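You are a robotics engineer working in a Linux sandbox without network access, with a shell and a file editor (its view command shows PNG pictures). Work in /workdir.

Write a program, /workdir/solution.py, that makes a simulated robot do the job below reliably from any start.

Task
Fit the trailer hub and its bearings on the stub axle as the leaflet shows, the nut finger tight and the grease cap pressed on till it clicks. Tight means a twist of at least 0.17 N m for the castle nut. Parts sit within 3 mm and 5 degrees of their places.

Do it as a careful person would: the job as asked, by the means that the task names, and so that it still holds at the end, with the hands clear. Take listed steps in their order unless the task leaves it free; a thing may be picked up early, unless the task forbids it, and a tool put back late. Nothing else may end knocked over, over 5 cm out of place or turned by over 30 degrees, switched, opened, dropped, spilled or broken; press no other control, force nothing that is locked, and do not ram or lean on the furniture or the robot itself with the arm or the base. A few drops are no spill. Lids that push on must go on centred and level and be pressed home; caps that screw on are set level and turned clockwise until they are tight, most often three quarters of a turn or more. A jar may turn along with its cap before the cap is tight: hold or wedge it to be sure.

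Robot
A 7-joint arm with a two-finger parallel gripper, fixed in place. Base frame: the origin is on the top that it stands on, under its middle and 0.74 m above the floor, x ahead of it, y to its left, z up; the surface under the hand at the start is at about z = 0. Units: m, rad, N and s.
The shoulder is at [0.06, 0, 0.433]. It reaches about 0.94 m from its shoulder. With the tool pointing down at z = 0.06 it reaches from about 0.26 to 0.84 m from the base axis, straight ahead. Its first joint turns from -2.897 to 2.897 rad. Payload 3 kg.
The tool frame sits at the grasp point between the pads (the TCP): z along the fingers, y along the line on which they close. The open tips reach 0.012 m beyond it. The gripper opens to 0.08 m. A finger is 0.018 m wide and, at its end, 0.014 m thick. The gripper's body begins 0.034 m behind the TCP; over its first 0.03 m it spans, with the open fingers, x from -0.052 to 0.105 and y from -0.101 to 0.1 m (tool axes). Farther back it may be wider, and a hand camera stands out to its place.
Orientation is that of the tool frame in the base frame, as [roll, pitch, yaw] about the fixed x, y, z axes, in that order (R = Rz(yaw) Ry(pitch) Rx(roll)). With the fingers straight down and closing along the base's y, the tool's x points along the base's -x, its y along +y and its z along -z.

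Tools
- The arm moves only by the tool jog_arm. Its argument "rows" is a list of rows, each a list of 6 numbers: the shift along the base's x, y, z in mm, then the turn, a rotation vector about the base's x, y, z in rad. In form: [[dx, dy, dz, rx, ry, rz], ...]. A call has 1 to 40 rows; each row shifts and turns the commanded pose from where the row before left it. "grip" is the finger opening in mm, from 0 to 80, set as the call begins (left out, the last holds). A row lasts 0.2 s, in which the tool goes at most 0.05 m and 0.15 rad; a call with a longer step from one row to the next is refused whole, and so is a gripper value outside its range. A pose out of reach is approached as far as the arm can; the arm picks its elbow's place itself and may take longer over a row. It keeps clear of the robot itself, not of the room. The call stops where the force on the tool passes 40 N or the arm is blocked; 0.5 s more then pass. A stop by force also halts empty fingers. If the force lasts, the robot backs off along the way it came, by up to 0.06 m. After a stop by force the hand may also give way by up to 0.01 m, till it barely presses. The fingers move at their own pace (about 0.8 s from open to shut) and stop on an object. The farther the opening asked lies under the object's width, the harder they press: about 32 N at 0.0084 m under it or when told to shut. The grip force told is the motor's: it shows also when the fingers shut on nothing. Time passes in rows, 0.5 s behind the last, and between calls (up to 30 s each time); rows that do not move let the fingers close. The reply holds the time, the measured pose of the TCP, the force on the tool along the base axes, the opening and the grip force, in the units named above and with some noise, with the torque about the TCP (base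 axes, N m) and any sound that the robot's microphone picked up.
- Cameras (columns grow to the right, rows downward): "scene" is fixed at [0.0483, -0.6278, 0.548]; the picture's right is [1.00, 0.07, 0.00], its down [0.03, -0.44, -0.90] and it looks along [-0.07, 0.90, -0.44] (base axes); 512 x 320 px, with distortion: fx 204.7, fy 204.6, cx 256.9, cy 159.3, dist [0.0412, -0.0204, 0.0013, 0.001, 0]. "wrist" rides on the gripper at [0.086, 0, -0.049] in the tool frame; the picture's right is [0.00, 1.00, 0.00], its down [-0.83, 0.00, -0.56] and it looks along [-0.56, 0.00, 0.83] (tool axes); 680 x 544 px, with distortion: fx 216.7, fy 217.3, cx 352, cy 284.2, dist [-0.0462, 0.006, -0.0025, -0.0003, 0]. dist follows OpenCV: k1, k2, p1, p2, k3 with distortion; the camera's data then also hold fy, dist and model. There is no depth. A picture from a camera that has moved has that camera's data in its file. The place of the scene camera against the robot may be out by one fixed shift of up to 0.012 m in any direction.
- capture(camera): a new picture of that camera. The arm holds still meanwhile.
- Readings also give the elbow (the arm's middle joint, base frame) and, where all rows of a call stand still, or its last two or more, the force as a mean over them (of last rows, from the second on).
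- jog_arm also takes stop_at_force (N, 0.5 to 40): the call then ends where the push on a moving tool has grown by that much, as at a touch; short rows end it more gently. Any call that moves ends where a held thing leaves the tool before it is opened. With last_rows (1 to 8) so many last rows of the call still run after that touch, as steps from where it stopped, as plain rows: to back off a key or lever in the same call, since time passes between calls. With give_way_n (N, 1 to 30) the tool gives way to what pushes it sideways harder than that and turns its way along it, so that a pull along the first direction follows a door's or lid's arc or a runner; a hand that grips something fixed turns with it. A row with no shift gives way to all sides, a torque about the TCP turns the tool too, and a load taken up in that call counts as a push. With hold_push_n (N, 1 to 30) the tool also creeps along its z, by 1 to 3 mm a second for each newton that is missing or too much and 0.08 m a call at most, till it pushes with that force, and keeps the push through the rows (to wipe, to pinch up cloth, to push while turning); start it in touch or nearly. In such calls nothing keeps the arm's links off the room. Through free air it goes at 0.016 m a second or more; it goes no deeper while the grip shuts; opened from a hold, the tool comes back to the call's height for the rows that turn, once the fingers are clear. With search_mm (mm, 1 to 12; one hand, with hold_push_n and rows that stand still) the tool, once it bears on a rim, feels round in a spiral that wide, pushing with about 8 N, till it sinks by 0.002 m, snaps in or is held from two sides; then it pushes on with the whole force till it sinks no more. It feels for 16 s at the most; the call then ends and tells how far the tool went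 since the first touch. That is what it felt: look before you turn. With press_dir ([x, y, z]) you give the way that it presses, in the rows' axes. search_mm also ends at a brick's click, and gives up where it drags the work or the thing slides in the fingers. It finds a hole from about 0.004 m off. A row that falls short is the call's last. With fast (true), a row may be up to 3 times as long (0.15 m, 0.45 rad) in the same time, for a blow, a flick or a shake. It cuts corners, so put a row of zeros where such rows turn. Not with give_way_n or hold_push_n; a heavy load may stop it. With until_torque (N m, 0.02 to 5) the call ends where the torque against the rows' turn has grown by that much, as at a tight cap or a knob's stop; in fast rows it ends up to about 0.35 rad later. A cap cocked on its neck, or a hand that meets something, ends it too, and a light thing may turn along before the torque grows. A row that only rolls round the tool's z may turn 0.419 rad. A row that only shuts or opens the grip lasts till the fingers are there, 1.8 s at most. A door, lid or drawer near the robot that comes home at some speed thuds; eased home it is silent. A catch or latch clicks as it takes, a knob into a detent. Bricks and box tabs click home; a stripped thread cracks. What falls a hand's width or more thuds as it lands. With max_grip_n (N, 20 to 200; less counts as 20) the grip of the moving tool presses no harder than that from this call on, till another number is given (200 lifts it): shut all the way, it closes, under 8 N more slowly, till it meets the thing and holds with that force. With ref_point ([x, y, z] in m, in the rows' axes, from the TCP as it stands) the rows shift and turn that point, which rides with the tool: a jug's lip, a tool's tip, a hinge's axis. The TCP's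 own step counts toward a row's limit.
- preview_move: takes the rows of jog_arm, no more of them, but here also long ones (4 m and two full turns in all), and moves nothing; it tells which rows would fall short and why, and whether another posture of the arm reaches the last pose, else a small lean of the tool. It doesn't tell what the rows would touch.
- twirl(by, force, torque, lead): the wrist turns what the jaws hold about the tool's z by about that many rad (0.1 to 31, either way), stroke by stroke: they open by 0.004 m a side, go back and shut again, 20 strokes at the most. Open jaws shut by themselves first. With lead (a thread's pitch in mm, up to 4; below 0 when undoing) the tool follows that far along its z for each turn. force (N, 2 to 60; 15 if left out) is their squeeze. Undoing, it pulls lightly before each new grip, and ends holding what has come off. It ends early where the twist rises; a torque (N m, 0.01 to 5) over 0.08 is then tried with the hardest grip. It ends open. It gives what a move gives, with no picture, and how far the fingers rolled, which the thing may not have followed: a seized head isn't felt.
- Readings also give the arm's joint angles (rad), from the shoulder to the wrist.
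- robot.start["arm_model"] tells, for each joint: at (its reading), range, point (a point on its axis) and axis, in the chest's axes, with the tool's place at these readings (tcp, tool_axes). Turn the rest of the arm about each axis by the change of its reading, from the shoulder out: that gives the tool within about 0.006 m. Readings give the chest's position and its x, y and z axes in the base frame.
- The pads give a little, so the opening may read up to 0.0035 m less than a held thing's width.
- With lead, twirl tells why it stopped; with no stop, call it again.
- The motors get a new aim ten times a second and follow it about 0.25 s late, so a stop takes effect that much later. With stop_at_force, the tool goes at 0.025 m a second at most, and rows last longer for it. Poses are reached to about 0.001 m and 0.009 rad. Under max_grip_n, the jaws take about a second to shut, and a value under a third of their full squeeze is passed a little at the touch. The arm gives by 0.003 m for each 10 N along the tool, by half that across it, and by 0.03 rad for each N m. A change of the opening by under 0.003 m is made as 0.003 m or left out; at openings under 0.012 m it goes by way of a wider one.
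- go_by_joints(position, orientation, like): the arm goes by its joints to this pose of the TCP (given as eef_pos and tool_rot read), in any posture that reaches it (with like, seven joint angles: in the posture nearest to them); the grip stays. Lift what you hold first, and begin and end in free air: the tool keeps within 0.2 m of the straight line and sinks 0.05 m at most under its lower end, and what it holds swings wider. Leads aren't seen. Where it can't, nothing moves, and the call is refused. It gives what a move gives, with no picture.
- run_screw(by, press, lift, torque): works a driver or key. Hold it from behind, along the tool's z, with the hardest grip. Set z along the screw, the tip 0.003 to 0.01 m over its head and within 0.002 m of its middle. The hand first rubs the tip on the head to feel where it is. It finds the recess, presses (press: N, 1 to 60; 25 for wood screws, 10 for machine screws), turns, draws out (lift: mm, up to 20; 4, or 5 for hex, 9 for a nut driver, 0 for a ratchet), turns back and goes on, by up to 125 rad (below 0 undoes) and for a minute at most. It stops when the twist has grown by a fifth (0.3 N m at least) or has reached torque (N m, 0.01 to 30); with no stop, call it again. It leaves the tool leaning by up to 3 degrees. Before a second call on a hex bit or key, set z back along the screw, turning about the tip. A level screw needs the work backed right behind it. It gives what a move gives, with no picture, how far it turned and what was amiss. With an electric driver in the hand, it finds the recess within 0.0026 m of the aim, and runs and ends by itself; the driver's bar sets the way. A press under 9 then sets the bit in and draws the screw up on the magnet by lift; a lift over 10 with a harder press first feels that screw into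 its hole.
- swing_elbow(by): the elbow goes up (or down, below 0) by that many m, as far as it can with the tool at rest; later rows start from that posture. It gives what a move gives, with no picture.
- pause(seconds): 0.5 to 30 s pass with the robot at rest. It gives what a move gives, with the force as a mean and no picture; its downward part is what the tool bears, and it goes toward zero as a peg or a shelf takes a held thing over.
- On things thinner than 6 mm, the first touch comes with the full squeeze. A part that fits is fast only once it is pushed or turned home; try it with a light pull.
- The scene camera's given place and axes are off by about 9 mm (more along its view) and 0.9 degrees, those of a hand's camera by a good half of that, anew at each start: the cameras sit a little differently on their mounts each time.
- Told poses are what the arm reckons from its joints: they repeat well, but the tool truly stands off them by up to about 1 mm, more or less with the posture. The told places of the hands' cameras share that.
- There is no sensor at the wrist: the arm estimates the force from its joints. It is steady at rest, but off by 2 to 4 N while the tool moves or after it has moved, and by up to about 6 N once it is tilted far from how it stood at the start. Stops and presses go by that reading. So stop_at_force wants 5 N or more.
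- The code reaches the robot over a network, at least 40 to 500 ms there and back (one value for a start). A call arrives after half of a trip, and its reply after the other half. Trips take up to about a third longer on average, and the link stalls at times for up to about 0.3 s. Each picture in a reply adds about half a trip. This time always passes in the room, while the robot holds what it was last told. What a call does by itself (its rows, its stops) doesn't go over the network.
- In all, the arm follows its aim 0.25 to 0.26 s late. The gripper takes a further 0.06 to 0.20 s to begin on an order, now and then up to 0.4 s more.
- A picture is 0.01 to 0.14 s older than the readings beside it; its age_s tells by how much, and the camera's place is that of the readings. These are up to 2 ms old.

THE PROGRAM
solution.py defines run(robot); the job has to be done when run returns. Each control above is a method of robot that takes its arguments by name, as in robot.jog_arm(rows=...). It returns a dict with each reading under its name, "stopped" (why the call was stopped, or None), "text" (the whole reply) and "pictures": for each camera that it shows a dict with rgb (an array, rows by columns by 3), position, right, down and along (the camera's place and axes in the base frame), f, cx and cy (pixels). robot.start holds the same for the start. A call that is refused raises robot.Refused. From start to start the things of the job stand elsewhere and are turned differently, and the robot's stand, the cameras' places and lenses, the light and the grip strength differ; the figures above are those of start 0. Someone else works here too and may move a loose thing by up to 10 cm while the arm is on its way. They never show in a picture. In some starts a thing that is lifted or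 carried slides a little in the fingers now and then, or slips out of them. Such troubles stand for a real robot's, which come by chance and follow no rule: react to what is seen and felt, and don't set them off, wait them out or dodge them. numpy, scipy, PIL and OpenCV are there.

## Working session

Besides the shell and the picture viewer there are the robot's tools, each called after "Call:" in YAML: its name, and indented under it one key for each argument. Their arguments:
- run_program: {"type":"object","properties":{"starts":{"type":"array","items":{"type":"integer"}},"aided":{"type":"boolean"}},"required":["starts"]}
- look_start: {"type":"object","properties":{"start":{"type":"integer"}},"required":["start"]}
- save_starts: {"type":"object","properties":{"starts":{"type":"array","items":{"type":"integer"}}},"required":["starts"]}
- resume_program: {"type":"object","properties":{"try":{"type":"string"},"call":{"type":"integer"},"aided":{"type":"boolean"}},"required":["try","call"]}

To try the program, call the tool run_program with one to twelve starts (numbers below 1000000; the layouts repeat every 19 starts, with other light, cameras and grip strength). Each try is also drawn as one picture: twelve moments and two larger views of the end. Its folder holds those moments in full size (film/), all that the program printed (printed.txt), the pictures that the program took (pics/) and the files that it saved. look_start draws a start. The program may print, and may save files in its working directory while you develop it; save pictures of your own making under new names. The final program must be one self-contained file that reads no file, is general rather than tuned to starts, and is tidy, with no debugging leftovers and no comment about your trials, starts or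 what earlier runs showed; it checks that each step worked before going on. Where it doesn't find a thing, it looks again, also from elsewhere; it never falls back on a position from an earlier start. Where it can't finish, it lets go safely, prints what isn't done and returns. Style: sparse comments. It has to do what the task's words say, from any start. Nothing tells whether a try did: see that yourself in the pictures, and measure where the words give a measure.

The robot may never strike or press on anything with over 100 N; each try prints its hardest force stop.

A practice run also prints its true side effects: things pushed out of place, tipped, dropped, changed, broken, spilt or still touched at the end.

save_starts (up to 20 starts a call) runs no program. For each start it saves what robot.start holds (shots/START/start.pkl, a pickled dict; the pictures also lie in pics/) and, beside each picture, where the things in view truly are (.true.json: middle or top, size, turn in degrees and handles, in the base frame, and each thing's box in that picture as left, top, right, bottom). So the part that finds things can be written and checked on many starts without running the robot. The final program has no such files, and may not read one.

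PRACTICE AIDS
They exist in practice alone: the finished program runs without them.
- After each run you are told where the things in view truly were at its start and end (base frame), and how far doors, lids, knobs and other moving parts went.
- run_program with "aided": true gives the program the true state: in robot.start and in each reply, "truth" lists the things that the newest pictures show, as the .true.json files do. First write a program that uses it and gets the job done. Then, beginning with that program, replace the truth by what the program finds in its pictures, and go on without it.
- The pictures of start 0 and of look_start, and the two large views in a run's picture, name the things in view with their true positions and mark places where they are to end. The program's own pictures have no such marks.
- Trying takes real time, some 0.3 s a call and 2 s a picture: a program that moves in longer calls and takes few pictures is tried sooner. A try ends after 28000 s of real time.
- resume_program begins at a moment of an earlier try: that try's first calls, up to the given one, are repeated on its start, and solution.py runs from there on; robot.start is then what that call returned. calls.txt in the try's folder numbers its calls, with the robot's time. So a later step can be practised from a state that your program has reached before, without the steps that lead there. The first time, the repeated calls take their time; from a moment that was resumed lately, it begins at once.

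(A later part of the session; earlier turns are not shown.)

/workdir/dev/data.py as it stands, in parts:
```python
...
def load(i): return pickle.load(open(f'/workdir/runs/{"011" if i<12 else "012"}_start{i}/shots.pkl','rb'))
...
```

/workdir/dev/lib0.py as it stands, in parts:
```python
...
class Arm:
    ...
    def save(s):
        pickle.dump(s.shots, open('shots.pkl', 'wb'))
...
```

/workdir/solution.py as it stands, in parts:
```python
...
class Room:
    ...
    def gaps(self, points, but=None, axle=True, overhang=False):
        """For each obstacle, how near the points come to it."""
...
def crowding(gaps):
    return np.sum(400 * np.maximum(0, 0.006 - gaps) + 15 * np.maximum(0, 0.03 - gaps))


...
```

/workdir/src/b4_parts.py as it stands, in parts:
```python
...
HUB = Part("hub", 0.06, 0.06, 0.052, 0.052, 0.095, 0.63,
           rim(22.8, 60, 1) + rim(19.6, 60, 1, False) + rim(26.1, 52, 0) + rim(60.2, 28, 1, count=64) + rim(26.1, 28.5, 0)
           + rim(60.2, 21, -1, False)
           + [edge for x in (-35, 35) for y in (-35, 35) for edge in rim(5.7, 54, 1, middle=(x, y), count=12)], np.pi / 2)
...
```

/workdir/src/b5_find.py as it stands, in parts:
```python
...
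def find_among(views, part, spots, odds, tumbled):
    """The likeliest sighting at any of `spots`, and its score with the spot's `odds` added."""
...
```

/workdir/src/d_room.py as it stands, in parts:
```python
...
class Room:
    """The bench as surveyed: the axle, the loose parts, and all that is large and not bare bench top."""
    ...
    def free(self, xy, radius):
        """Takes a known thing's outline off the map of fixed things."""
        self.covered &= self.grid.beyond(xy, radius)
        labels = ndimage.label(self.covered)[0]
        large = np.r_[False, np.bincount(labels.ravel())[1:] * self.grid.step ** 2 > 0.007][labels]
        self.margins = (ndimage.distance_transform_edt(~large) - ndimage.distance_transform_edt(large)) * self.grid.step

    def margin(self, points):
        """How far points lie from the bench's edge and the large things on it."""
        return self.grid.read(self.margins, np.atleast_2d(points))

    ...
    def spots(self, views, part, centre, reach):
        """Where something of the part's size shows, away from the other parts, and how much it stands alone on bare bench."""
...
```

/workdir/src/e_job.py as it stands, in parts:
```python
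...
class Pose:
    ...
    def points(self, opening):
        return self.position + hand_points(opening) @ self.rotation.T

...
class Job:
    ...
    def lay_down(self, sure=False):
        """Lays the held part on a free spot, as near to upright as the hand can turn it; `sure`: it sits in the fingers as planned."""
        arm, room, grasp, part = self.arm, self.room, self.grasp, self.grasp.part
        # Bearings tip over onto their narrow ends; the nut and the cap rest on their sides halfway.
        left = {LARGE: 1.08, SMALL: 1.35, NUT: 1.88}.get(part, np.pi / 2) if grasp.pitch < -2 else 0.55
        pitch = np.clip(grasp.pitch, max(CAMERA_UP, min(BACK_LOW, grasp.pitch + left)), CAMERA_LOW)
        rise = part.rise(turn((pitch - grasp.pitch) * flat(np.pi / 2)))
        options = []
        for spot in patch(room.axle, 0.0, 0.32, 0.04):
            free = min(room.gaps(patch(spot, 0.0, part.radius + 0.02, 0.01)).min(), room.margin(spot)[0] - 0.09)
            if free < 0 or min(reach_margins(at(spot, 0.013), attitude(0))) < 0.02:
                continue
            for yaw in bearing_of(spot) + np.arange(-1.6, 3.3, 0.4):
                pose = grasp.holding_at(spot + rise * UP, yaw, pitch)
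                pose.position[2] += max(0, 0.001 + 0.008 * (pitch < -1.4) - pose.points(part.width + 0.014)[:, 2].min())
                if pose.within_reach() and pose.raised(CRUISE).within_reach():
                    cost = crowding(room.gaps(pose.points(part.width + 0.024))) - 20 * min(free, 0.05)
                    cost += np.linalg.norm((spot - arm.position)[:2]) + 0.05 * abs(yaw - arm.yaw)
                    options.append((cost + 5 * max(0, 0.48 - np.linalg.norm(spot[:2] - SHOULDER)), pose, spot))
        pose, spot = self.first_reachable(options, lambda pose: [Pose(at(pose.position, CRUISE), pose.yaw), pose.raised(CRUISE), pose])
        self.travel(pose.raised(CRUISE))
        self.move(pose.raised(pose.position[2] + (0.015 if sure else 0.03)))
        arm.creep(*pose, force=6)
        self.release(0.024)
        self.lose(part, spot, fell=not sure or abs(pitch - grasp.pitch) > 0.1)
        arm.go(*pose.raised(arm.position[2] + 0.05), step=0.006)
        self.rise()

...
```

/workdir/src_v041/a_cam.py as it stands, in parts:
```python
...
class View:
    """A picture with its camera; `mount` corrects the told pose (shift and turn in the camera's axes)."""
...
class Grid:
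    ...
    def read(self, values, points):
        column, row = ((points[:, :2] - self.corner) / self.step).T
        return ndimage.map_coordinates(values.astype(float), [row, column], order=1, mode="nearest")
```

```bash
cd /workdir && sed -i 's/left = {LARGE: 1.08, SMALL: 1.35, NUT: 1.88}.get(part, np.pi \/ 2)/left = {LARGE: 1.08, SMALL: 1.35, NUT: 1.88, CAP: 1.75}.get(part, np.pi \/ 2)/' src/e_job.py && grep -n "left = " src/e_job.py && ls runs | tail -12 && cat dev/capflip.py && tail -30 runs/045_start123/log.txt | cut -c1-260; cat runs/045_start123/printed.txt | tail -20
```

```text
349:        left = {LARGE: 1.08, SMALL: 1.35, NUT: 1.88, CAP: 1.75}.get(part, np.pi / 2) if grasp.pitch < -2 else 0.55
042_start118
042_start119
042_start120
043_start118
044_start121
044_start122
044_start123
044_start124
044_start125
044_start126
045_start123
045_start124

import os
N = int(os.getcwd().split('start')[-1])
MODE = {}
def HOOK(grasp, pitch):
    if MODE['invert']: return CAMERA_LOW if grasp.pitch > -2 and grasp.pitch < 0 else (np.radians(-70) if grasp.pitch > 0.5 else pitch)
    return grasp.pitch + MODE['left']
def TELL(job, tag):
    job.arm.look(); t = TRUE.get('grease cap'); MODE['trail'] += ' %s:%s' % (tag, t and '%d/z%.0f' % (t['tilt'], 1000 * t['centre'][2]))
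def main(job):
    job.survey(); job.waiting = [CAP]; arm = job.arm
    lefts = [[1.57, 1.72, 1.85], [1.72, 1.35, 1.85]][N % 2] * 5
    for _ in range(34):
        job.pick(CAP)
        if not job.grasp: continue
        try:
            if abs(job.grasp.pitch) < 0.6:
                job.rise(0.13); job.travel(Pose(at(job.room.axle + 0.17 * flat(bearing_of(job.room.axle) + [0.0, 1.6][N % 2])[:2], CRUISE), arm.yaw))
                job.grasp.pitch = 0.0; MODE.update(invert=False, left=-1.5, trail=''); job.lay_down(True); continue
            inverted = abs(job.grasp.pitch) > 2.2
            if inverted and not lefts: break
            MODE.update(invert=not inverted, left=lefts.pop(0) if inverted else 0, trail='%.0f w%.1f' % (np.degrees(job.grasp.pitch), 1000 * arm.width))
            job.lay_down(True); TELL(job, 'end')
            if inverted: LOG('EP left', MODE['left'], MODE['trail'], arm.reply['t'])
        except Dropped:
            job.release(); job.lose(CAP, arm.position, True)
    job.let_go()
    oil seal sc 0.91 tilt 0 at [0.116, 0.496, 0.004] err [-0.5, -1.2, -0.5] true tilt 0
    grease cap sc 0.90 tilt 0 at [0.38, 0.298, 0.018] err [0.8, -1.5, 0.0] true tilt 0
    large bearing sc 1.05 tilt 0 at [0.185, 0.607, 0.008] err [-0.5, -2.0, 0.0] true tilt 0
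    small bearing sc 1.08 tilt 0 at [0.241, 0.499, 0.007] err [0.3, -1.2, 0.0] true tilt 0
    castle nut sc 0.88 tilt 0 at [0.387, 0.565, 0.008] err [-0.2, -1.2, -0.5] true tilt 0
50 confirm grease cap sc 0.86 tilt 0 at [0.379, 0.298, 0.018] err [-0.2, -1.2, 0.0] true tilt 0
66 pick grease cap width 0.0512 force 20.5 offset [ 0.1 -0.6  6.9]
  ! 83.9 stopped in row 21: the arm was blocked (hand on something outside); the commanded pose is now the measured one [0.55  0.028 0.165] 0.0512
  ! 85.8 stopped in row 2: the arm was blocked (hand on something outside); the commanded pose is now the measured one [0.55  0.028 0.165] 0.0512
  ! 87.6 stopped in row 2: the arm was blocked (hand on something outside); the commanded pose is now the measured one [0.55  0.028 0.165] 0.0512
Traceback (most recent call last):
  File "solution.py", line 1326, in run
    try: main(JOB)
         ~~~~^^^^^
  File "solution.py", line 1348, in main
    job.grasp.pitch = 0.0; MODE.update(invert=False, left=-1.5, trail=''); job.lay_down(True); continue
                                                                           ~~~~~~~~~~~~^^^^^^
  File "solution.py", line 1290, in g
    try: r = f(self, *a, **k)
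             ~^^^^^^^^^^^^^^^
  File "solution.py", line 1074, in lay_down
    self.travel(pose.raised(CRUISE))
    ~~~~~~~~~~~^^^^^^^^^^^^^^^^^^^^^
  File "solution.py", line 799, in travel
    self.move(pose.raised(z), **options)
    ~~~~~~~~~^^^^^^^^^^^^^^^^^^^^^^^^^^^
  File "solution.py", line 787, in move
    raise Trouble("the arm's way is blocked")
<run_path>.Trouble: the arm's way is blocked

  File "solution.py", line 1326, in run
    try: main(JOB)
         ~~~~^^^^^
  File "solution.py", line 1348, in main
    job.grasp.pitch = 0.0; MODE.update(invert=False, left=-1.5, trail=''); job.lay_down(True); continue
                                                                           ~~~~~~~~~~~~^^^^^^
  File "solution.py", line 1290, in g
    try: r = f(self, *a, **k)
             ~^^^^^^^^^^^^^^^
  File "solution.py", line 1074, in lay_down
    self.travel(pose.raised(CRUISE))
    ~~~~~~~~~~~^^^^^^^^^^^^^^^^^^^^^
  File "solution.py", line 799, in travel
    self.move(pose.raised(z), **options)
    ~~~~~~~~~^^^^^^^^^^^^^^^^^^^^^^^^^^^
  File "solution.py", line 787, in move
    raise Trouble("the arm's way is blocked")
<run_path>.Trouble: the arm's way is blocked
```

```bash
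cd /workdir && cat src/a_cam.py src/b1_axle.py src/b2_bench.py src/b3_edges.py src/b4_parts.py src/b5_find.py
```

```text
"""Fits the trailer hub on its stub axle: seal, bearing, hub, bearing, washer, nut, cap."""
from contextlib import suppress
from functools import cached_property
from itertools import product

import cv2
import numpy as np
from scipy import ndimage
from scipy.optimize import least_squares
from scipy.spatial.transform import Rotation

UP = np.array([0.0, 0.0, 1.0])
SHOULDER = np.array([0.06, 0.0])


class Trouble(Exception):
    """A step that cannot be finished."""


class OutOfReach(Trouble):
    """None of the poses that would do can be reached."""


class Dropped(Exception):
    """The held part has left the fingers."""


def turn(vector):
    return Rotation.from_rotvec(vector).as_matrix()


def flat(angle):
    return np.array([np.cos(angle), np.sin(angle), 0.0])


def at(xy, z):
    return np.array([xy[0], xy[1], z])


def wrap(angle, period=2 * np.pi):
    return (angle + period / 2) % period - period / 2


class View:
    """A picture with its camera; `mount` corrects the told pose (shift and turn in the camera's axes)."""

    def __init__(self, picture, mount=np.zeros(6)):
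        self.picture = picture
        self.rgb = picture["rgb"]
        u, _, v = np.linalg.svd(np.array([picture["right"], picture["down"], picture["along"]]))
        self.told = u @ v
        self.focal = np.array([picture["f"], picture.get("fy", picture["f"])])
        self.middle = np.array([picture["cx"], picture["cy"]])
        self.dist = np.asarray(picture.get("dist", np.zeros(5)), float)
        self.screened = np.zeros(self.rgb.shape[:2], np.float32)
        self.remount(mount)

    def remount(self, mount):
        self.eye = self.picture["position"] + mount[:3] @ self.told
        self.axes = turn(mount[3:]) @ self.told

    @cached_property
    def edges(self):
        return edge_field(self.rgb, 0.7)

    @cached_property
    def bench(self):
        return bench_likeness(self.rgb)

    def project(self, points):
        q = (points - self.eye) @ self.axes.T
        depth = np.maximum(q[..., 2], 1e-4)
        x, y = q[..., 0] / depth, q[..., 1] / depth
        r2 = x * x + y * y
        k1, k2, p1, p2, k3 = self.dist
        gain = 1 + r2 * (k1 + r2 * (k2 + r2 * k3))
        uv = np.stack([x * gain + 2 * p1 * x * y + p2 * (r2 + 2 * x * x),
                       y * gain + p1 * (r2 + 2 * y * y) + 2 * p2 * x * y], -1) * self.focal + self.middle
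        uv[r2 > 6] = -1000
        return uv

    def screen(self, posts):
        """Notes per pixel the height of the known thing that shows there: what lies lower is hidden."""
        circle = np.array([flat(angle) for angle in np.linspace(0, 2 * np.pi, 40)])
        discs = [(z, xy, radius) for xy, radius, top, bottom in posts for z in np.linspace(max(bottom, 0), top, 8)]
        for z, xy, radius in sorted(discs, key=lambda disc: disc[0]):
            outline = self.project(at(xy, z) + (radius + 0.001) * circle)
            if outline.min() > -1000:
                cv2.fillPoly(self.screened, [np.rint(outline).astype(np.int32)], float(z))

    def inside(self, uv):
        height, width = self.rgb.shape[:2]
        return (uv[..., 0] > 1) & (uv[..., 0] < width - 2) & (uv[..., 1] > 1) & (uv[..., 1] < height - 2)

    def sample(self, image, uv):
        shape = uv.shape[:-1]
        uv = uv.astype(np.float32).reshape(-1, shape[-1], 2)
        return cv2.remap(image, uv, None, cv2.INTER_LINEAR).reshape(shape + image.shape[2:])


class Grid:
    """A square, level map round a point: rows run along y, columns along x."""

    def __init__(self, centre, half, step):
        self.step = step
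        self.size = 2 * int(round(half / step)) + 1
        self.corner = np.asarray(centre[:2], float) - step * (self.size // 2)

    def points(self, z):
        line = np.arange(self.size) * self.step
        x, y = np.meshgrid(self.corner[0] + line, self.corner[1] + line)
        return np.stack([x, y, np.full_like(x, z)], -1)

    def place(self, column, row):
        return self.corner + self.step * np.array([column, row])

    def beyond(self, xy, radius):
        return np.linalg.norm(self.points(0.0)[..., :2] - xy, axis=-1) > radius

    def read(self, values, points):
        column, row = ((points[:, :2] - self.corner) / self.step).T
        return ndimage.map_coordinates(values.astype(float), [row, column], order=1, mode="nearest")


PLATE_HALF, PLATE_TOP = 0.065, 0.009
AXLE_TOP, FLANGE_TOP, PEG_SHOULDER = 0.114, 0.063, 0.016


def find_plate(view):
    """Middle and turn of the axle's blue base plate, or None."""
    grid = Grid([0.3, 0.0], 0.9, 0.003)
    uv = view.project(grid.points(PLATE_TOP))
    red, green, blue = np.moveaxis(view.sample(view.rgb, uv).astype(np.float32) + 8, -1, 0)
    best = None
    for limit in (0.1, 0.2, 0.32):
        mask = (np.log(blue / green) > 0.6 * limit) & (np.log(blue / red) > 0.15 + limit) & view.inside(uv)
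        mask = cv2.morphologyEx(mask.astype(np.uint8), cv2.MORPH_OPEN, np.ones((2, 2)))
        for outline in cv2.findContours(mask, cv2.RETR_EXTERNAL, cv2.CHAIN_APPROX_SIMPLE)[0]:
            (column, row), sides, degrees = cv2.minAreaRect(outline)
            misfit = np.abs(np.array(sides) * grid.step - 2 * PLATE_HALF).max()
            if misfit > 0.025 or cv2.contourArea(cv2.convexHull(outline)) < 0.8 * sides[0] * sides[1]:
                continue
            angles = np.linspace(0, 2 * np.pi, 40)
            ring = np.rint(np.array([[row], [column]]) + 0.11 / grid.step * np.array([np.sin(angles), np.cos(angles)]))
            ring = tuple(np.clip(ring, 0, grid.size - 1).astype(int))
            if np.mean(green[ring] > 1.1 * red[ring]) > 0.4 and (best is None or misfit < best[0]):
                best = misfit, np.r_[grid.place(column, row), np.radians(degrees)]


def nearest_edges(view, image, points, outward, reach, signed=False):
    """Where the picture's strongest edge lies beside each point of an outline."""
    uv = view.project(points)
    along = view.project(points + 1e-4 * outward) - uv
    normal = along[:, ::-1] * [1, -1] / np.linalg.norm(along, axis=1, keepdims=True)
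    offsets = np.arange(-reach - 1, reach + 1.01, 0.5)
    profile = view.sample(image, uv[:, None] + offsets[:, None] * normal[:, None])
    slope = profile[:, 2:] - profile[:, :-2]
    slope = slope if signed else np.linalg.norm(slope, axis=-1)
    peak = slope[:, 1:-1].argmax(1) + 1
    before, top, after = (slope[np.arange(len(uv)), peak + k] for k in (-1, 0, 1))
    shift = offsets[peak + 1] + 0.25 * (before - after) / np.minimum(before - 2 * top + after, -1e-6)
    found = view.inside(uv) & (top >= np.maximum(before, after)) & (top > 0.3 * np.median(top))
    return uv + shift[:, None] * normal, normal, found


def plate_outline(plate, eye):
    """Points of the plate's top edges that stand against the bench, in the plate's frame, and their tangents."""
    points, tangents = [], []
    for side in np.arange(4) * np.pi / 2:
        if (eye - at(plate, 0)) @ flat(side + plate[2]) < PLATE_HALF - 0.003:
            tangent = flat(side + np.pi / 2)
            points += [PLATE_HALF * flat(side) + s * tangent + PLATE_TOP * UP for s in np.linspace(-0.055, 0.055, 24)]
            tangents += [tangent] * 24
    return np.array(points), np.array(tangents)


def axle_outline(plate, eye):
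    """Points of the axle's silhouette, in the plate's frame, and their tangents."""
    offset = eye[:2] - plate[:2]
    facing = np.arctan2(offset[1], offset[0]) - plate[2]
    points, tangents = [], []
    for radius, z, middle, half in AXLE_ARCS:
        for angle in facing + middle + np.linspace(-half, half, 16):
            points.append(radius * flat(angle) + z * UP)
            tangents.append(flat(angle + np.pi / 2))
    for radius, low, high in AXLE_SIDES:
        for side in (-1, 1):
            angle = facing + side * np.arccos(min(1, radius / np.linalg.norm(offset)))
            points += [radius * flat(angle) + z * UP for z in np.linspace(low, high, 6)]
            tangents += [UP] * 6
    return np.array(points), np.array(tangents)


AXLE_ARCS = [(0.022, PLATE_TOP, 0, 1.2), (0.0066, AXLE_TOP - 0.001, np.pi, 1.0)]
AXLE_SIDES = [(0.022, 0.015, 0.031), (0.0095, 0.075, 0.096)]


def calibrate(views, plate, mount):
    """Fits the plate's pose and the hand camera's mounting error to the outlines in all views."""
    state = np.r_[plate, mount]
    colours = [cv2.GaussianBlur(view.rgb.astype(np.float32), (0, 0), 0.7) for view in views]

    def placed(points, state):
        return points @ turn(state[2] * UP).T + at(state, 0)

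    def misses(state):
        found = [state[3:6] / 0.004 * 0.3, state[6:] / 0.008 * 0.3]
        for view, points, targets, normals in marks:
            view.remount(state[3:])
            found.append(((view.project(placed(points, state)) - targets) * normals).sum(1))
        return np.concatenate(found)

    for reach in (14, 7, 3, 2, 1.5):
        marks = []
        for view, colour in zip(views, colours):
            view.remount(state[3:])
            outlines = [(plate_outline, colour[..., 2] - colour[..., 1], True)] + [(axle_outline, colour, False)] * (reach < 4)
            for outline, image, signed in outlines:
                points, tangents = outline(state, view.eye)
                tangents = tangents @ turn(state[2] * UP).T
                targets, normals, found = nearest_edges(view, image, placed(points, state), tangents, reach, signed)
                marks.append((view, points[found], targets[found], normals[found]))
        state = least_squares(misses, state, loss="cauchy", f_scale=reach / 4, x_scale=0.001).x
    return state[:3], state[3:], np.median(np.abs(misses(state)))


def bench_likeness(rgb):
    """Per pixel, from 0 to 1: how much it has the green of the bench top."""
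    red, green, blue = np.moveaxis(np.log(cv2.GaussianBlur(rgb.astype(np.float32), (0, 0), 0.8) + 5), -1, 0)
    tint = green - (red + blue) / 2
    sure = (green - red > 0.08) & (green - blue > -0.03) & (tint > 0.08)
    if sure.mean() < 0.01:
        return np.zeros(rgb.shape[:2], np.float32)
    likeness = np.minimum.reduce([(tint / np.median(tint[sure]) - 0.25) / 0.4,
                                  ((green - red) / np.median((green - red)[sure]) - 0.05) / 0.35,
                                  (green - blue - np.median((green - blue)[sure]) + 0.4) / 0.15])
    return np.clip(likeness, 0, 1).astype(np.float32)


def edge_field(rgb, blur):
    """Per pixel the doubled direction of the colour edge there, its length near 1 on a clear edge."""
    logs = np.log(cv2.GaussianBlur(rgb.astype(np.float32), (0, 0), blur) + 12)
    colour = logs @ np.array([[0.3, 1.6, 0.6], [0.5, -1.6, 0.6], [0.2, 0.0, -1.2]], np.float32)
    dx, dy = cv2.Sobel(colour, -1, 1, 0), cv2.Sobel(colour, -1, 0, 1)
    xx, yy, xy = (dx * dx).sum(-1), (dy * dy).sum(-1), (dx * dy).sum(-1)
    energy = xx + yy
    level = 0.6 * energy + 0.4 * cv2.GaussianBlur(energy, (0, 0), 2.5 * blur) + 4 * np.median(energy)
    return np.stack([xx - yy, 2 * xy], -1) / level[..., None]


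# A shape is a table of edge points in mm: place, tangent, the two surfaces' normals, and 1 if it shows only in profile.
def rim(radius, z, face, outer=True, middle=(0, 0), count=32):
    return [np.r_[at(middle, z) + radius * flat(a), flat(a + np.pi / 2), face * UP if face else flat(a),
                  flat(a) if outer else face * UP, 0] for a in np.arange(count) * 2 * np.pi / count]


def wall(low, high):
    """The profile of a round side between two (radius, z)."""
    slope = (high[0] - low[0]) / (high[1] - low[1])
    return [np.r_[radius * flat(a) + z * UP, slope * flat(a) + UP, flat(a - np.pi / 24) - slope * UP, flat(a + np.pi / 24) - slope * UP, 1]
            for a in np.arange(24) * np.pi / 12 for radius, z in np.linspace(low, high, 6)[1:-1]]


def nut_edges():
    edges = rim(7.4, 0, -1, False) + rim(7.4, 10.5, 1, False, count=12)
    for a in np.arange(6) * np.pi / 3:
        out, along = flat(a), flat(a + np.pi / 2)
        edges += [np.r_[12.1 * out + s * along + 0.5 * UP, along, -UP, out, 0] for s in np.linspace(-5, 5, 5)]
        edges += [np.r_[12.1 * out + s * along + 10.5 * UP, along, UP, out, 0] for s in (-5.3, 5.3)]
        edges += [np.r_[12.0 * out + s * along + 13 * UP, UP, out, out, 0] for s in (-3.5, 3.5)]
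        edges += [np.r_[12.0 * out + s * along + 15 * UP, along, UP, out, 0] for s in (-2.5, 0, 2.5)]
        edges += [np.r_[7.8 * out + s * along + 15 * UP, along, UP, UP, 0] for s in (-2, 2)]
        edges += [np.r_[10 * out + s * along + 15 * UP, out, UP, UP, 0] for s in (-3.5, 3.5)]
        edges += [np.r_[13.9 * flat(a + np.pi / 6) + z * UP, UP, out, flat(a + np.pi / 3), 0] for z in (2, 5, 8)]
    return edges


class Part:
    """Sizes in m: `width` between the jaws, `grasp` the TCP over its foot, `seat` its top when fitted.

    `likeness` is how well a true sighting matches `edges`; `period` is the turn after which it looks the same;
    `side` is its tilt when it lies on its side.
    """

    def __init__(self, name, radius, height, width, grasp, seat, likeness, edges, period=None, side=np.pi / 2):
        self.name, self.radius, self.height, self.width = name, radius, height, width
        self.grasp, self.seat, self.likeness, self.period, self.side = grasp, seat, likeness, period, side
        self.edges = np.array(edges)
        self.edges[:, :3] = self.edges[:, :3] / 1000 - height / 2 * UP

    def rise(self, rotation):
        """Height of its middle over its lowest point."""
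        return max(-(self.edges[:, :3] @ rotation[2]).min(), abs(rotation[2, 2]) * self.height / 2)


SEAL = Part("oil seal", 0.024, 0.009, 0.048, 0.0132, 0.043, 1.0,
            rim(24, 9, 1) + rim(15.3, 9, 1, False) + rim(19.3, 9, 1, False) + rim(24, 0.5, -1) + rim(15.3, 0, -1, False)
            + wall((24, 0), (24, 9)))
LARGE = Part("large bearing", 0.0225, 0.016, 0.0435, 0.0132, 0.060, 0.82,
             rim(19.2, 16, 1, False) + rim(12.5, 15.7, 1, False) + rim(22, 1, -1) + rim(12.5, 0.3, -1, False)
             + wall((22.3, 1), (20.5, 15)), side=1.7)
HUB = Part("hub", 0.06, 0.06, 0.052, 0.052, 0.095, 0.63,
           rim(22.8, 60, 1) + rim(19.6, 60, 1, False) + rim(26.1, 52, 0) + rim(60.2, 28, 1, count=64) + rim(26.1, 28.5, 0)
           + rim(60.2, 21, -1, False)
           + [edge for x in (-35, 35) for y in (-35, 35) for edge in rim(5.7, 54, 1, middle=(x, y), count=12)], np.pi / 2)
SMALL = Part("small bearing", 0.019, 0.014, 0.037, 0.0145, 0.098, 0.95,
             rim(18.3, 14, 1) + rim(9.9, 13.7, 1, False) + rim(17, 1.5, 0) + rim(15.7, 0, -1, False) + rim(9.9, 0.3, -1, False)
             + wall((17, 1), (18.7, 13)), side=1.42)
WASHER = Part("washer", 0.017, 0.004, 0.033, 0.010, 0.102, 1.05,
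              rim(17.1, 4, 1) + rim(8.3, 4, 1, False) + rim(17.1, 0, -1) + rim(8.3, 0, -1, False))
NUT = Part("castle nut", 0.014, 0.015, 0.024, 0.0132, 0.117, 0.58, nut_edges(), np.pi / 3)
CAP = Part("grease cap", 0.026, 0.036, 0.051, 0.025, 0.123, 0.92,
           rim(23.3, 36, 1, False) + rim(25.7, 33, 0) + rim(26.2, 0.5, -1) + rim(23, 0, -1, False) + wall((26, 0), (25.8, 33)))
PARTS = [SEAL, LARGE, HUB, SMALL, WASHER, NUT, CAP]


def showing(view, edges, centres, rotation):
    """For each centre, the edge points' places and which of them face the camera."""
    places = centres[:, None] + edges[:, :3] @ rotation.T
    first, second = (((view.eye - places) * (edges[:, k:k + 3] @ rotation.T)).sum(-1) > 0 for k in (6, 9))
    return places, np.where(edges[:, 12] > 0, first != second, first | second)


def match(views, part, centres, rotation):
    """For each centre: how well the pictures' edges follow the part's, from 0 to 1, and how much edge that rests on."""
    total = weight = 0
    for view in views:
        edges = part.edges[showing(view, part.edges, centres[::len(centres) // 20 + 1], rotation)[1].any(0)]
        places, seen = showing(view, edges, centres, rotation)
        uv = view.project(places)
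        du, dv = np.moveaxis(view.project(places + 1e-4 * edges[:, 3:6] @ rotation.T) - uv, -1, 0)
        across = np.array([dv * dv - du * du, -2 * du * dv]) / (du * du + dv * dv + 1e-12)
        hidden = places[..., 2] < view.sample(view.screened, uv) - 0.001
        share = seen * view.inside(uv) * (1 - 0.5 * hidden) / np.linalg.norm(view.eye - centres, axis=1, keepdims=True) ** 2
        response = share * ~hidden * (np.moveaxis(view.sample(view.edges, uv), -1, 0) * across).sum(0)
        # Edges that run one way more than the part's own do are no sign of it.
        agreeing, one_way = response.sum(1), np.hypot(*(response * across).sum(2))
        own = np.clip(np.hypot(*(share * across).sum(2)) / (share.sum(1) + 1e-9) + 0.1, 0.5, 0.95)
        total += agreeing - np.clip((one_way - own * agreeing) / (1 - own), 0, np.maximum(agreeing, 0))
        weight += share.sum(1)
    return total / (weight + 0.5 * len(part.edges)), weight


class Sighting:
    """A part's middle, its rotation from upright, and the score of that: near 1 for a true sighting."""

    def __init__(self, part, centre, rotation, score):
        self.part, self.centre, self.rotation, self.score = part, centre, rotation, score
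        self.xy = centre[:2]
        self.tilt = np.arccos(np.clip(rotation[2, 2], -1, 1))
        self.foot, self.top = centre[2] - part.rise(rotation), centre[2] + part.rise(-rotation)


def best_of(sightings):
    return max(sightings, key=lambda seen: seen.score)


def scores_at(views, part, centres, rotation):
    batches = np.array_split(centres, len(centres) // 500 + 1)
    return np.concatenate([match(views, part, batch, rotation)[0] for batch in batches]) / part.likeness


def best_at(views, part, centres, rotation):
    scores = scores_at(views, part, centres, rotation)
    return Sighting(part, centres[scores.argmax()], rotation, scores.max())


def patch(xy, z, half, step):
    return Grid(xy, half, step).points(z).reshape(-1, 3)


def polish(views, seen, free=False):
    """Climbs to the best match nearby; the part's foot keeps its height, and if `free` a part not on its side may change its tilt."""
    part, shifts = seen.part, patch((0, 0), 0.0, 1, 1)
    on_side = abs(seen.tilt - part.side) < 0.01
    axes = [UP] if on_side else [seen.rotation[:, 2]] * bool(part.period) + [flat(0), flat(np.pi / 2)] * free
    for step in (0.001, 0.0005, 0.00025):
        for _ in range(12):
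            before = seen
            lies = [seen.rotation] + [turn(side * 80 * step * axis) @ seen.rotation for axis in axes for side in (-1, 1)]
            seen = best_of(best_at(views, part, at(seen.xy, seen.foot + part.rise(lie)) + step * shifts, lie) for lie in lies)
            if seen.score < before.score + 0.001:
                break
    return seen


def find_level(views, part, spots, lie=np.eye(3)):
    """The best sighting of the part standing level on one of `spots`."""
    centres = spots + part.rise(lie) * UP
    spins = [lie @ turn(angle * UP) for angle in np.arange(24) * part.period / 24] if part.period else [lie]
    seen = best_of(best_at(views, part, centres, spin) for spin in spins[::6 if part is NUT else 24])
    near = patch(seen.xy, seen.centre[2], 0.001, 0.001)
    return polish(views, best_of(best_at(views, part, near, spin) for spin in spins))


OVER = turn(np.pi * flat(0))


def tipped(angle, count):
    return [turn(heading * UP) @ turn(angle * flat(np.pi / 2)) for heading in np.arange(count) * 2 * np.pi / count]


def evidence(views, seen):
    """Unlike the score, this does not favour a lie for showing few edges."""
    mean, amount = match(views, seen.part, seen.centre[None], seen.rotation)
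    plain_side_up = seen.part is NUT and seen.tilt > 2.2
    return ((mean - 0.35 * seen.part.likeness) * amount)[0] * (0.7 if plain_side_up else 1)


def find_either_way_up(views, part, spots):
    upright, inverted = find_level(views, part, spots), find_level(views, part, spots, OVER)
    return inverted if part not in (SEAL, WASHER) and evidence(views, inverted) > 1.05 * evidence(views, upright) else upright


def find_lie(views, part, spots):
    """The best sighting of the part near one place, in any lie: upright unless another fits clearly better."""
    level = find_either_way_up(views, part, spots)
    lies = tipped(part.side, 24) + [lie for angle in (0.35, 0.8, np.pi - 0.8, np.pi - 0.35) for lie in tipped(angle, 12)]
    starts = sorted((best_at(views, part, spots + part.rise(lie) * UP, lie) for lie in lies), key=lambda start: -evidence(views, start))
    other = max((polish(views, start, free=True) for start in [level] + starts[:4]), key=lambda seen: evidence(views, seen))
    differs = other.rotation[:, 2] @ level.rotation[:, 2] < np.cos(0.12) or np.linalg.norm(other.centre - level.centre) > 0.003
    seen = other if differs and evidence(views, other) > 1.15 * evidence(views, level) else level
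    if part in (SEAL, WASHER) and seen.tilt > np.pi / 2:
        return Sighting(part, seen.centre, seen.rotation @ OVER, seen.score)
    return seen


def find_among(views, part, spots, odds, tumbled):
    """The likeliest sighting at any of `spots`, and its score with the spot's `odds` added."""
    others = tipped(part.side, 24)[:12] if part is WASHER else [OVER] + tipped(part.side, 12)
    lies = [np.eye(3)] + others * tumbled
    rough = np.max([scores_at(views, part, spots + part.rise(lie) * UP, lie) for lie in lies], 0) + odds
    found = []
    while len(found) < 6 and not (found and found[-1][1] > 1.15):
        offsets = np.abs(spots - spots[rough.argmax()])
        near = (offsets[:, :2].max(1) < 0.011) & (offsets[:, 2] < 0.02)
        seen = (find_lie if tumbled else find_level)(views, part, spots[near])
        propped = abs(np.sin(2 * seen.tilt)) > 0.5
        found.append((seen, seen.score - 0.15 * propped + odds[np.linalg.norm(spots[:, :2] - seen.xy, axis=1).argmin()]))
        rough[offsets.max(1) < 0.015] = -9
    return max(found, key=lambda pair: pair[1])
```

```bash
cd /workdir && ls runs/045_start123 runs/045_start123/film && head -12 runs/045_start123/log.txt | cut -c1-200 && tail -12 runs/045_start123/calls.txt | cut -c1-300; ls runs/*.png | tail -3
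```

```text
runs/045_start123:
calls.txt
film
film.png
log.txt
pics
printed.txt
shots.pkl
solution.py

runs/045_start123/film:
00_0s.png
01_7s.png
02_14s.png
03_21s.png
04_28s.png
05_43s.png
06_62s.png
07_67s.png
08_72s.png
09_77s.png
10_84s.png
11_89s.png
28 sweep [0.235 0.348 0.155] [ 2.   0.3 -0.8  2.7  0.8  0.3  0.9]
28 survey [0.2353 0.349  0.0033] [-3.4 -2.9  2.5  2.7 -5.7 -0.2] 
    hub sc 1.11 tilt 0 at [0.262, 0.15, 0.03] err [0.5, -2.5, 0.0] true tilt 0
    washer sc 1.06 tilt 0 at [0.3, 0.547, 0.018] err [-0.2, -0.7, 0.0] true tilt 0
    oil seal sc 0.91 tilt 0 at [0.116, 0.496, 0.004] err [-0.5, -1.2, -0.5] true tilt 0
    grease cap sc 0.90 tilt 0 at [0.38, 0.298, 0.018] err [0.8, -1.5, 0.0] true tilt 0
    large bearing sc 1.05 tilt 0 at [0.185, 0.607, 0.008] err [-0.5, -2.0, 0.0] true tilt 0
    small bearing sc 1.08 tilt 0 at [0.241, 0.499, 0.007] err [0.3, -1.2, 0.0] true tilt 0
    castle nut sc 0.88 tilt 0 at [0.387, 0.565, 0.008] err [-0.2, -1.2, -0.5] true tilt 0
50 confirm grease cap sc 0.86 tilt 0 at [0.379, 0.298, 0.018] err [-0.2, -1.2, 0.0] true tilt 0
66 pick grease cap width 0.0512 force 20.5 offset [ 0.1 -0.6  6.9]
  ! 83.9 stopped in row 21: the arm was blocked (hand on something outside); the commanded pose is now the measured one [0.55  0.028 0.165] 0.0512
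35 69.5 s jog_arm
36 71.7 s jog_arm
37 73.9 s jog_arm
38 74.7 s preview_move
39 76.8 s jog_arm
40 78.8 s jog_arm
41 83.9 s jog_arm
42 84.9 s jog_arm
43 85.8 s jog_arm
44 86.8 s jog_arm
45 87.6 s jog_arm
46 88.6 s jog_armls: cannot access 'runs/*.png': No such file or directory
```

View /workdir/runs/045_start123/film.png

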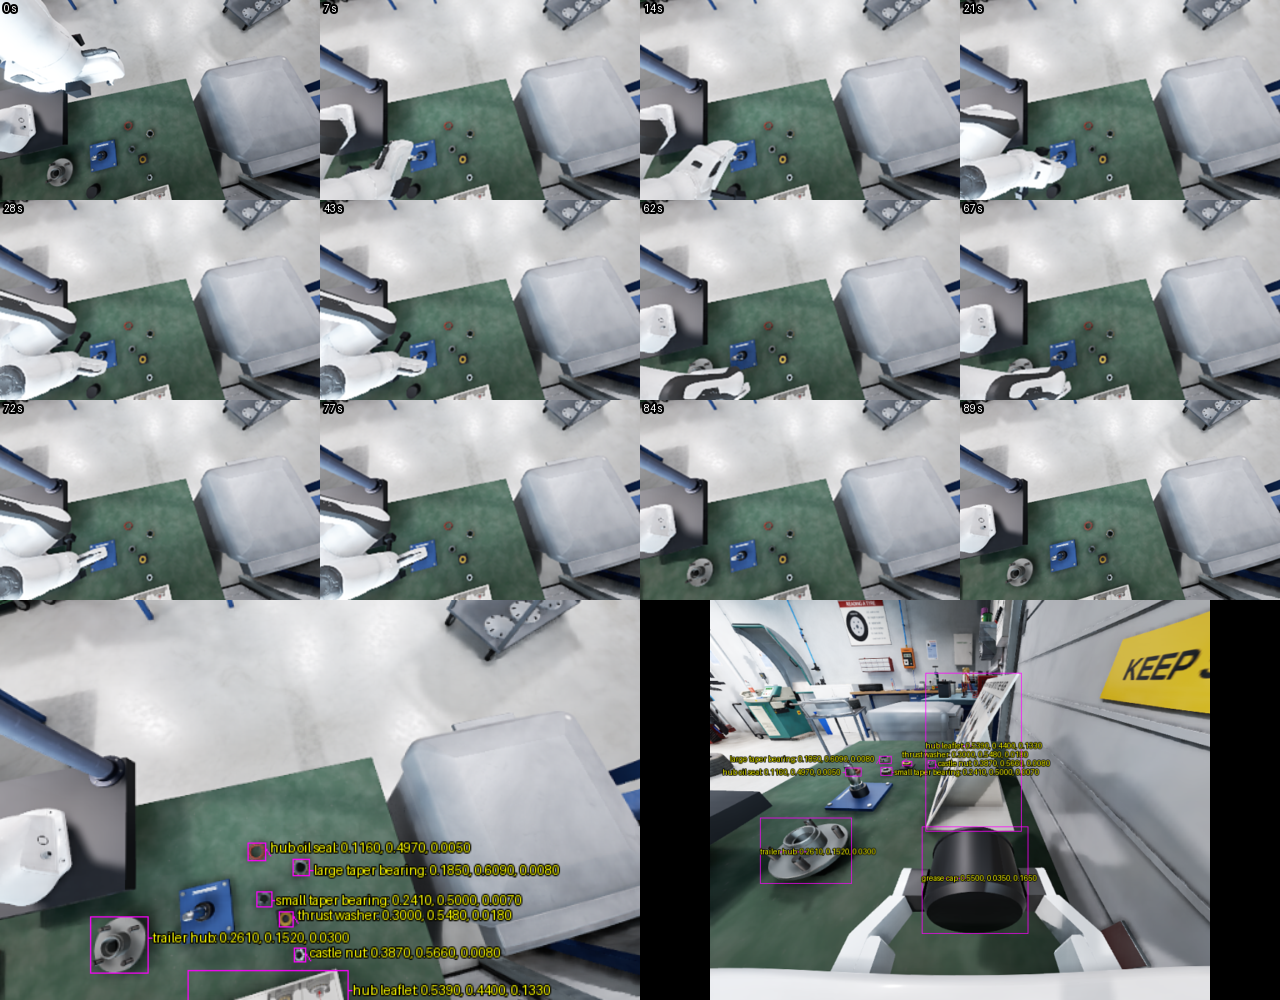

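```bash
cd /workdir && cat dev/spy.py | head -90; cat dev/restore.py | head -40
```

```text
# ---- development logging (not part of the final program)
import pickle, time, traceback
SHOTS = []
TRUE = {}
TNAME = dict(zip(PARTS, ['hub oil seal','large taper bearing','trailer hub','small taper bearing','thrust washer','castle nut','grease cap']))
def LOG(*a): print(*a, file=open('log.txt', 'a'))
_note = Arm.note
def note(self, r):
    _note(self, r)
    self.calls = getattr(self, 'calls', -1) + 1
    if r['stopped'] and 'as much as was ask' not in r['stopped'] and 'twist' not in r['stopped']: LOG('  !', r['t'], r['stopped'][:110], self.position.round(3), self.width)
    if r.get('heard'): LOG('  ~', r['t'], r['heard'])
    if 'out of reach' in r['text']: LOG('  short', r['t'], self.position.round(3), np.round(r['joint angles'], 2))
    if 'fingers rolled' in r: LOG('  twirl', r['stopped'] and r['stopped'][:30], r['fingers rolled'], round(self.position[2], 4))
    if 'JOB' in globals() and JOB.grasp and JOB.grasp.part is SEAL: GF.append(r['gripper_force'])
    return r
GF = []
Arm.note = note
def look(self):
    import sys
    r = self.robot.capture(camera='wrist'); p = dict(r['pictures']['wrist'])
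    p.update(tag=sys._getframe(1).f_code.co_name.replace('approach', 'pick'), part=JOB.waiting and TNAME[JOB.waiting[0]], p=self.position, R=self.rotation, truth=r.get('truth'), width=self.width, mount=self.mount, plate=JOB.room and JOB.room.plate, t=self.reply['t'])
    p['rgb'] = np.array(p['rgb']); SHOTS.append(p)
    for t in r.get('truth') or []: TRUE[t['name']] = t
    if not r.get('truth') and self.robot.start.get('truth'): TRUE.clear()
    return View(r['pictures']['wrist'], self.mount)
Arm.look = look
def show(s):
    if s is None: return 'None'
    t = TRUE.get(TNAME[s.part])
    return '%s sc %.2f tilt %.0f at %s' % (s.part.name, s.score, np.degrees(s.tilt), s.centre.round(3).tolist()) + (' err %s true tilt %s' % (((s.centre - t['centre']) * 1000).round(1).tolist(), t['tilt']) if t else '')
def spy(name, after):
    f = getattr(Job, name)
    def g(self, *a, **k):
        try: r = f(self, *a, **k)
        except (Trouble, Dropped): raise
        except Exception:
            if name in ('fit', 'survey'): LOG(traceback.format_exc())
            raise
        text = after(self, r, *(a[:0] if name == 'lay_down' else a))
        if text: LOG('%.0f' % self.arm.reply['t'], name, text)
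        return r
    setattr(Job, name, g)
spy('survey', lambda j, r: '%s %s ' % (j.room.plate.round(4), (j.arm.mount * 1000).round(1)) + ''.join('\n    ' + show(s) for s in j.room.parts.values()))
spy('confirm', lambda j, r, views, seen: show(r) if r is None or len(views) > 1 else None)
spy('plan_grasp', lambda j, r, seen: 'gap %.3f yaw %.2f pitch %.2f lean %.2f open %.0f depth %.0f' % (r.gap, r.pose.yaw - bearing_of(seen.xy), r.pitch, np.linalg.norm(r.pose.lean), 1000 * (r.opening - seen.part.width), 1000 * r.offset[2]) if r.gap < 0.004 or abs(r.pitch) > 0.01 or r.opening - seen.part.width < 0.01 else None)
spy('pick', lambda j, r, part: '%s width %s force %s offset %s' % (part.name, j.arm.width, j.arm.reply['gripper_force'], (j.grasp.offset * 1000).round(1)) if j.grasp else 'FAILED ' + part.name)
spy('lay_down', lambda j, r: str(j.last_place[j.waiting[0]].round(3)) + ' lean %.2f' % np.linalg.norm(j.arm.lean))
spy('thread_on', lambda j, r: 'foot %.4f' % (r - j.grasp.part.height) if r else 'FAILED')
spy('press_home', lambda j, r, part, top: '%s proud %.1f' % (part.name, r * 1000))
spy('press', lambda j, r, *a: '%.1f' % (r * 1000) if r > 0.0013 else None)
spy('fit', lambda j, r, part: 'min seal force %.1f' % min(GF[:-1]) if part is SEAL else None)
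spy('sweep', lambda j, r, xy: '%s %s' % (j.arm.position.round(3), np.round(j.arm.reply['joint angles'], 1)))
spy('overview', lambda j, r, a: str(np.round(j.arm.reply['joint angles'], 1)))
_un = Arm.unwind
def un(self, b):
    q = self.reply['joint angles']; _un(self, b)
    if q != self.reply['joint angles']: LOG('  unwound', np.round(q, 1), np.round(self.reply['joint angles'], 1))
Arm.unwind = un
spy('likeliest', lambda j, r, *a: 'merit %.2f %s' % (r[1], show(r[0])))
_creep = Arm.creep
def creep(self, *a, **k):
    import sys
    r = _creep(self, *a, **k); who = sys._getframe(1).f_code.co_name
    if (who in ('pick', 'approach', 'lay_down') and not r) or who == 'thread_on' and self.position[2] > 0.1: LOG('   creep', who, r, ((self.position - a[0]) * 1000).round(1), round(self.position[2], 4), self.reply['wrist_force'])
    return r
Arm.creep = creep
def run(robot):
    global JOB
    JOB = Job(robot)
    try: main(JOB)
    except Exception: LOG(traceback.format_exc()); raise
    finally: pickle.dump(SHOTS, open('shots.pkl', 'wb'))
def main(job): job.run()

def restore(job, run, part, near):
    """dev: rebuild the job's state from an earlier try, with `part` lost near `near`"""
    S = pickle.load(open('/workdir/runs/%s/shots.pkl' % run, 'rb')); mount, plate = S[-1]['mount'], S[-1]['plate']
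    SHOTS.extend(S[:8]); job.arm.mount = mount
    V = [View(s, mount) for s in S[:4]]; job.room = room = Room(plate, V)
    for p in (HUB, WASHER, SEAL, CAP, LARGE, SMALL, NUT):
        s = find_among(V, p, *room.spots(V, p, room.axle, 0.44), False)[0]; job.remember(s); room.clutter &= room.grid.beyond(s.xy, p.radius + 0.025)
    k = PARTS.index(part); job.waiting = PARTS[k:]; room.hub_fitted = k > 2
    for p in PARTS[:k]: room.parts.pop(p)
    job.lose(part, np.array(near), True); job.survey = lambda: None
```

```bash
cd /workdir && cat src/*.py > /tmp/lib.py && cat > /tmp/t1.py <<'E'
exec(open('/tmp/lib.py').read())
import pickle
from PIL import Image
ims=[]
for run in ['045_start123','044_start121','044_start122','044_start124','044_start125','044_start126']:
    S = pickle.load(open('/workdir/runs/%s/shots.pkl' % run, 'rb')); mount, plate = S[-1]['mount'], S[-1]['plate']
    V = [View(s, mount) for s in S[:4]]; room = Room(plate, V)
    for p in (HUB,):
        s = find_among(V, p, *room.spots(V, p, room.axle, 0.44), False)[0]; room.free(s.xy,.1)
    m = room.margins
    im = np.zeros(m.shape+(3,),np.uint8); im[...,1]=np.clip(m*1000,0,255); im[...,0]=np.clip(-m*1000+80,0,255)*(m<0)
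    def px(xy): return tuple(int(v) for v in (np.array(xy[:2])-room.grid.corner)/room.grid.step)
    cv2.circle(im,px(room.axle),4,(0,0,255),-1); cv2.circle(im,px((0,0)),20,(255,255,255),1)
    if '123' in run:
        cv2.circle(im,px((.55,.028)),3,(255,255,0),-1); print(room.margin(np.array([.55,.028,0])))
    ims.append(im[::-1])
Image.fromarray(np.vstack([np.hstack(ims[:3]),np.hstack(ims[3:])])).save('/tmp/o.png')
E
python /tmp/t1.py; grep -n "^4[0-6] " runs/045_start123/calls.txt | head -3
```

```text
[0.15284163]
40:40 78.8 s jog_arm
41:41 83.9 s jog_arm
42:42 84.9 s jog_arm
```

View /tmp/o.png

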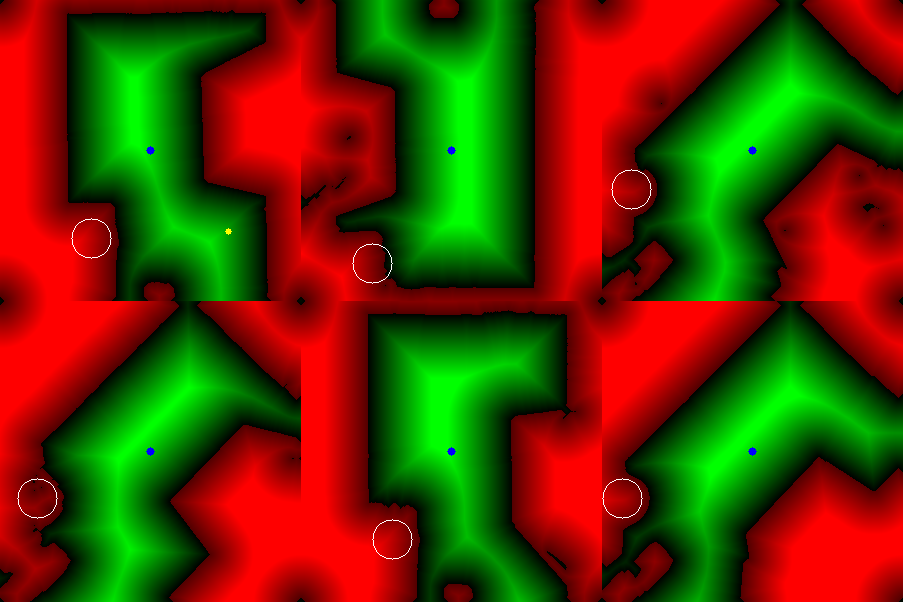

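```bash
cd /workdir && python - <<'E'
p='src/e_job.py'; s=open(p).read()
old="""                    cost = crowding(room.gaps(pose.points(part.width + 0.024))) - 20 * min(free, 0.05)
                    cost += np.linalg.norm((spot - arm.position)[:2]) + 0.05 * abs(yaw - arm.yaw)
"""
new="""                    hand = pose.points(part.width + 0.024)
                    cost = crowding(room.gaps(hand)) - 20 * min(free, 0.05) - 10 * np.clip(room.margin(hand).min(), -0.02, 0.09)
                    cost += np.linalg.norm((spot - arm.position)[:2]) + 0.05 * abs(yaw - arm.yaw)
"""
assert old in s
open(p,'w').write(s.replace(old,new))
E
cat src/*.py dev/spy.py > solution.py && python -m pyflakes solution.py 2>/dev/null | head; python -c "import ast;ast.parse(open('solution.py').read())"
```

```text
(no output)
```

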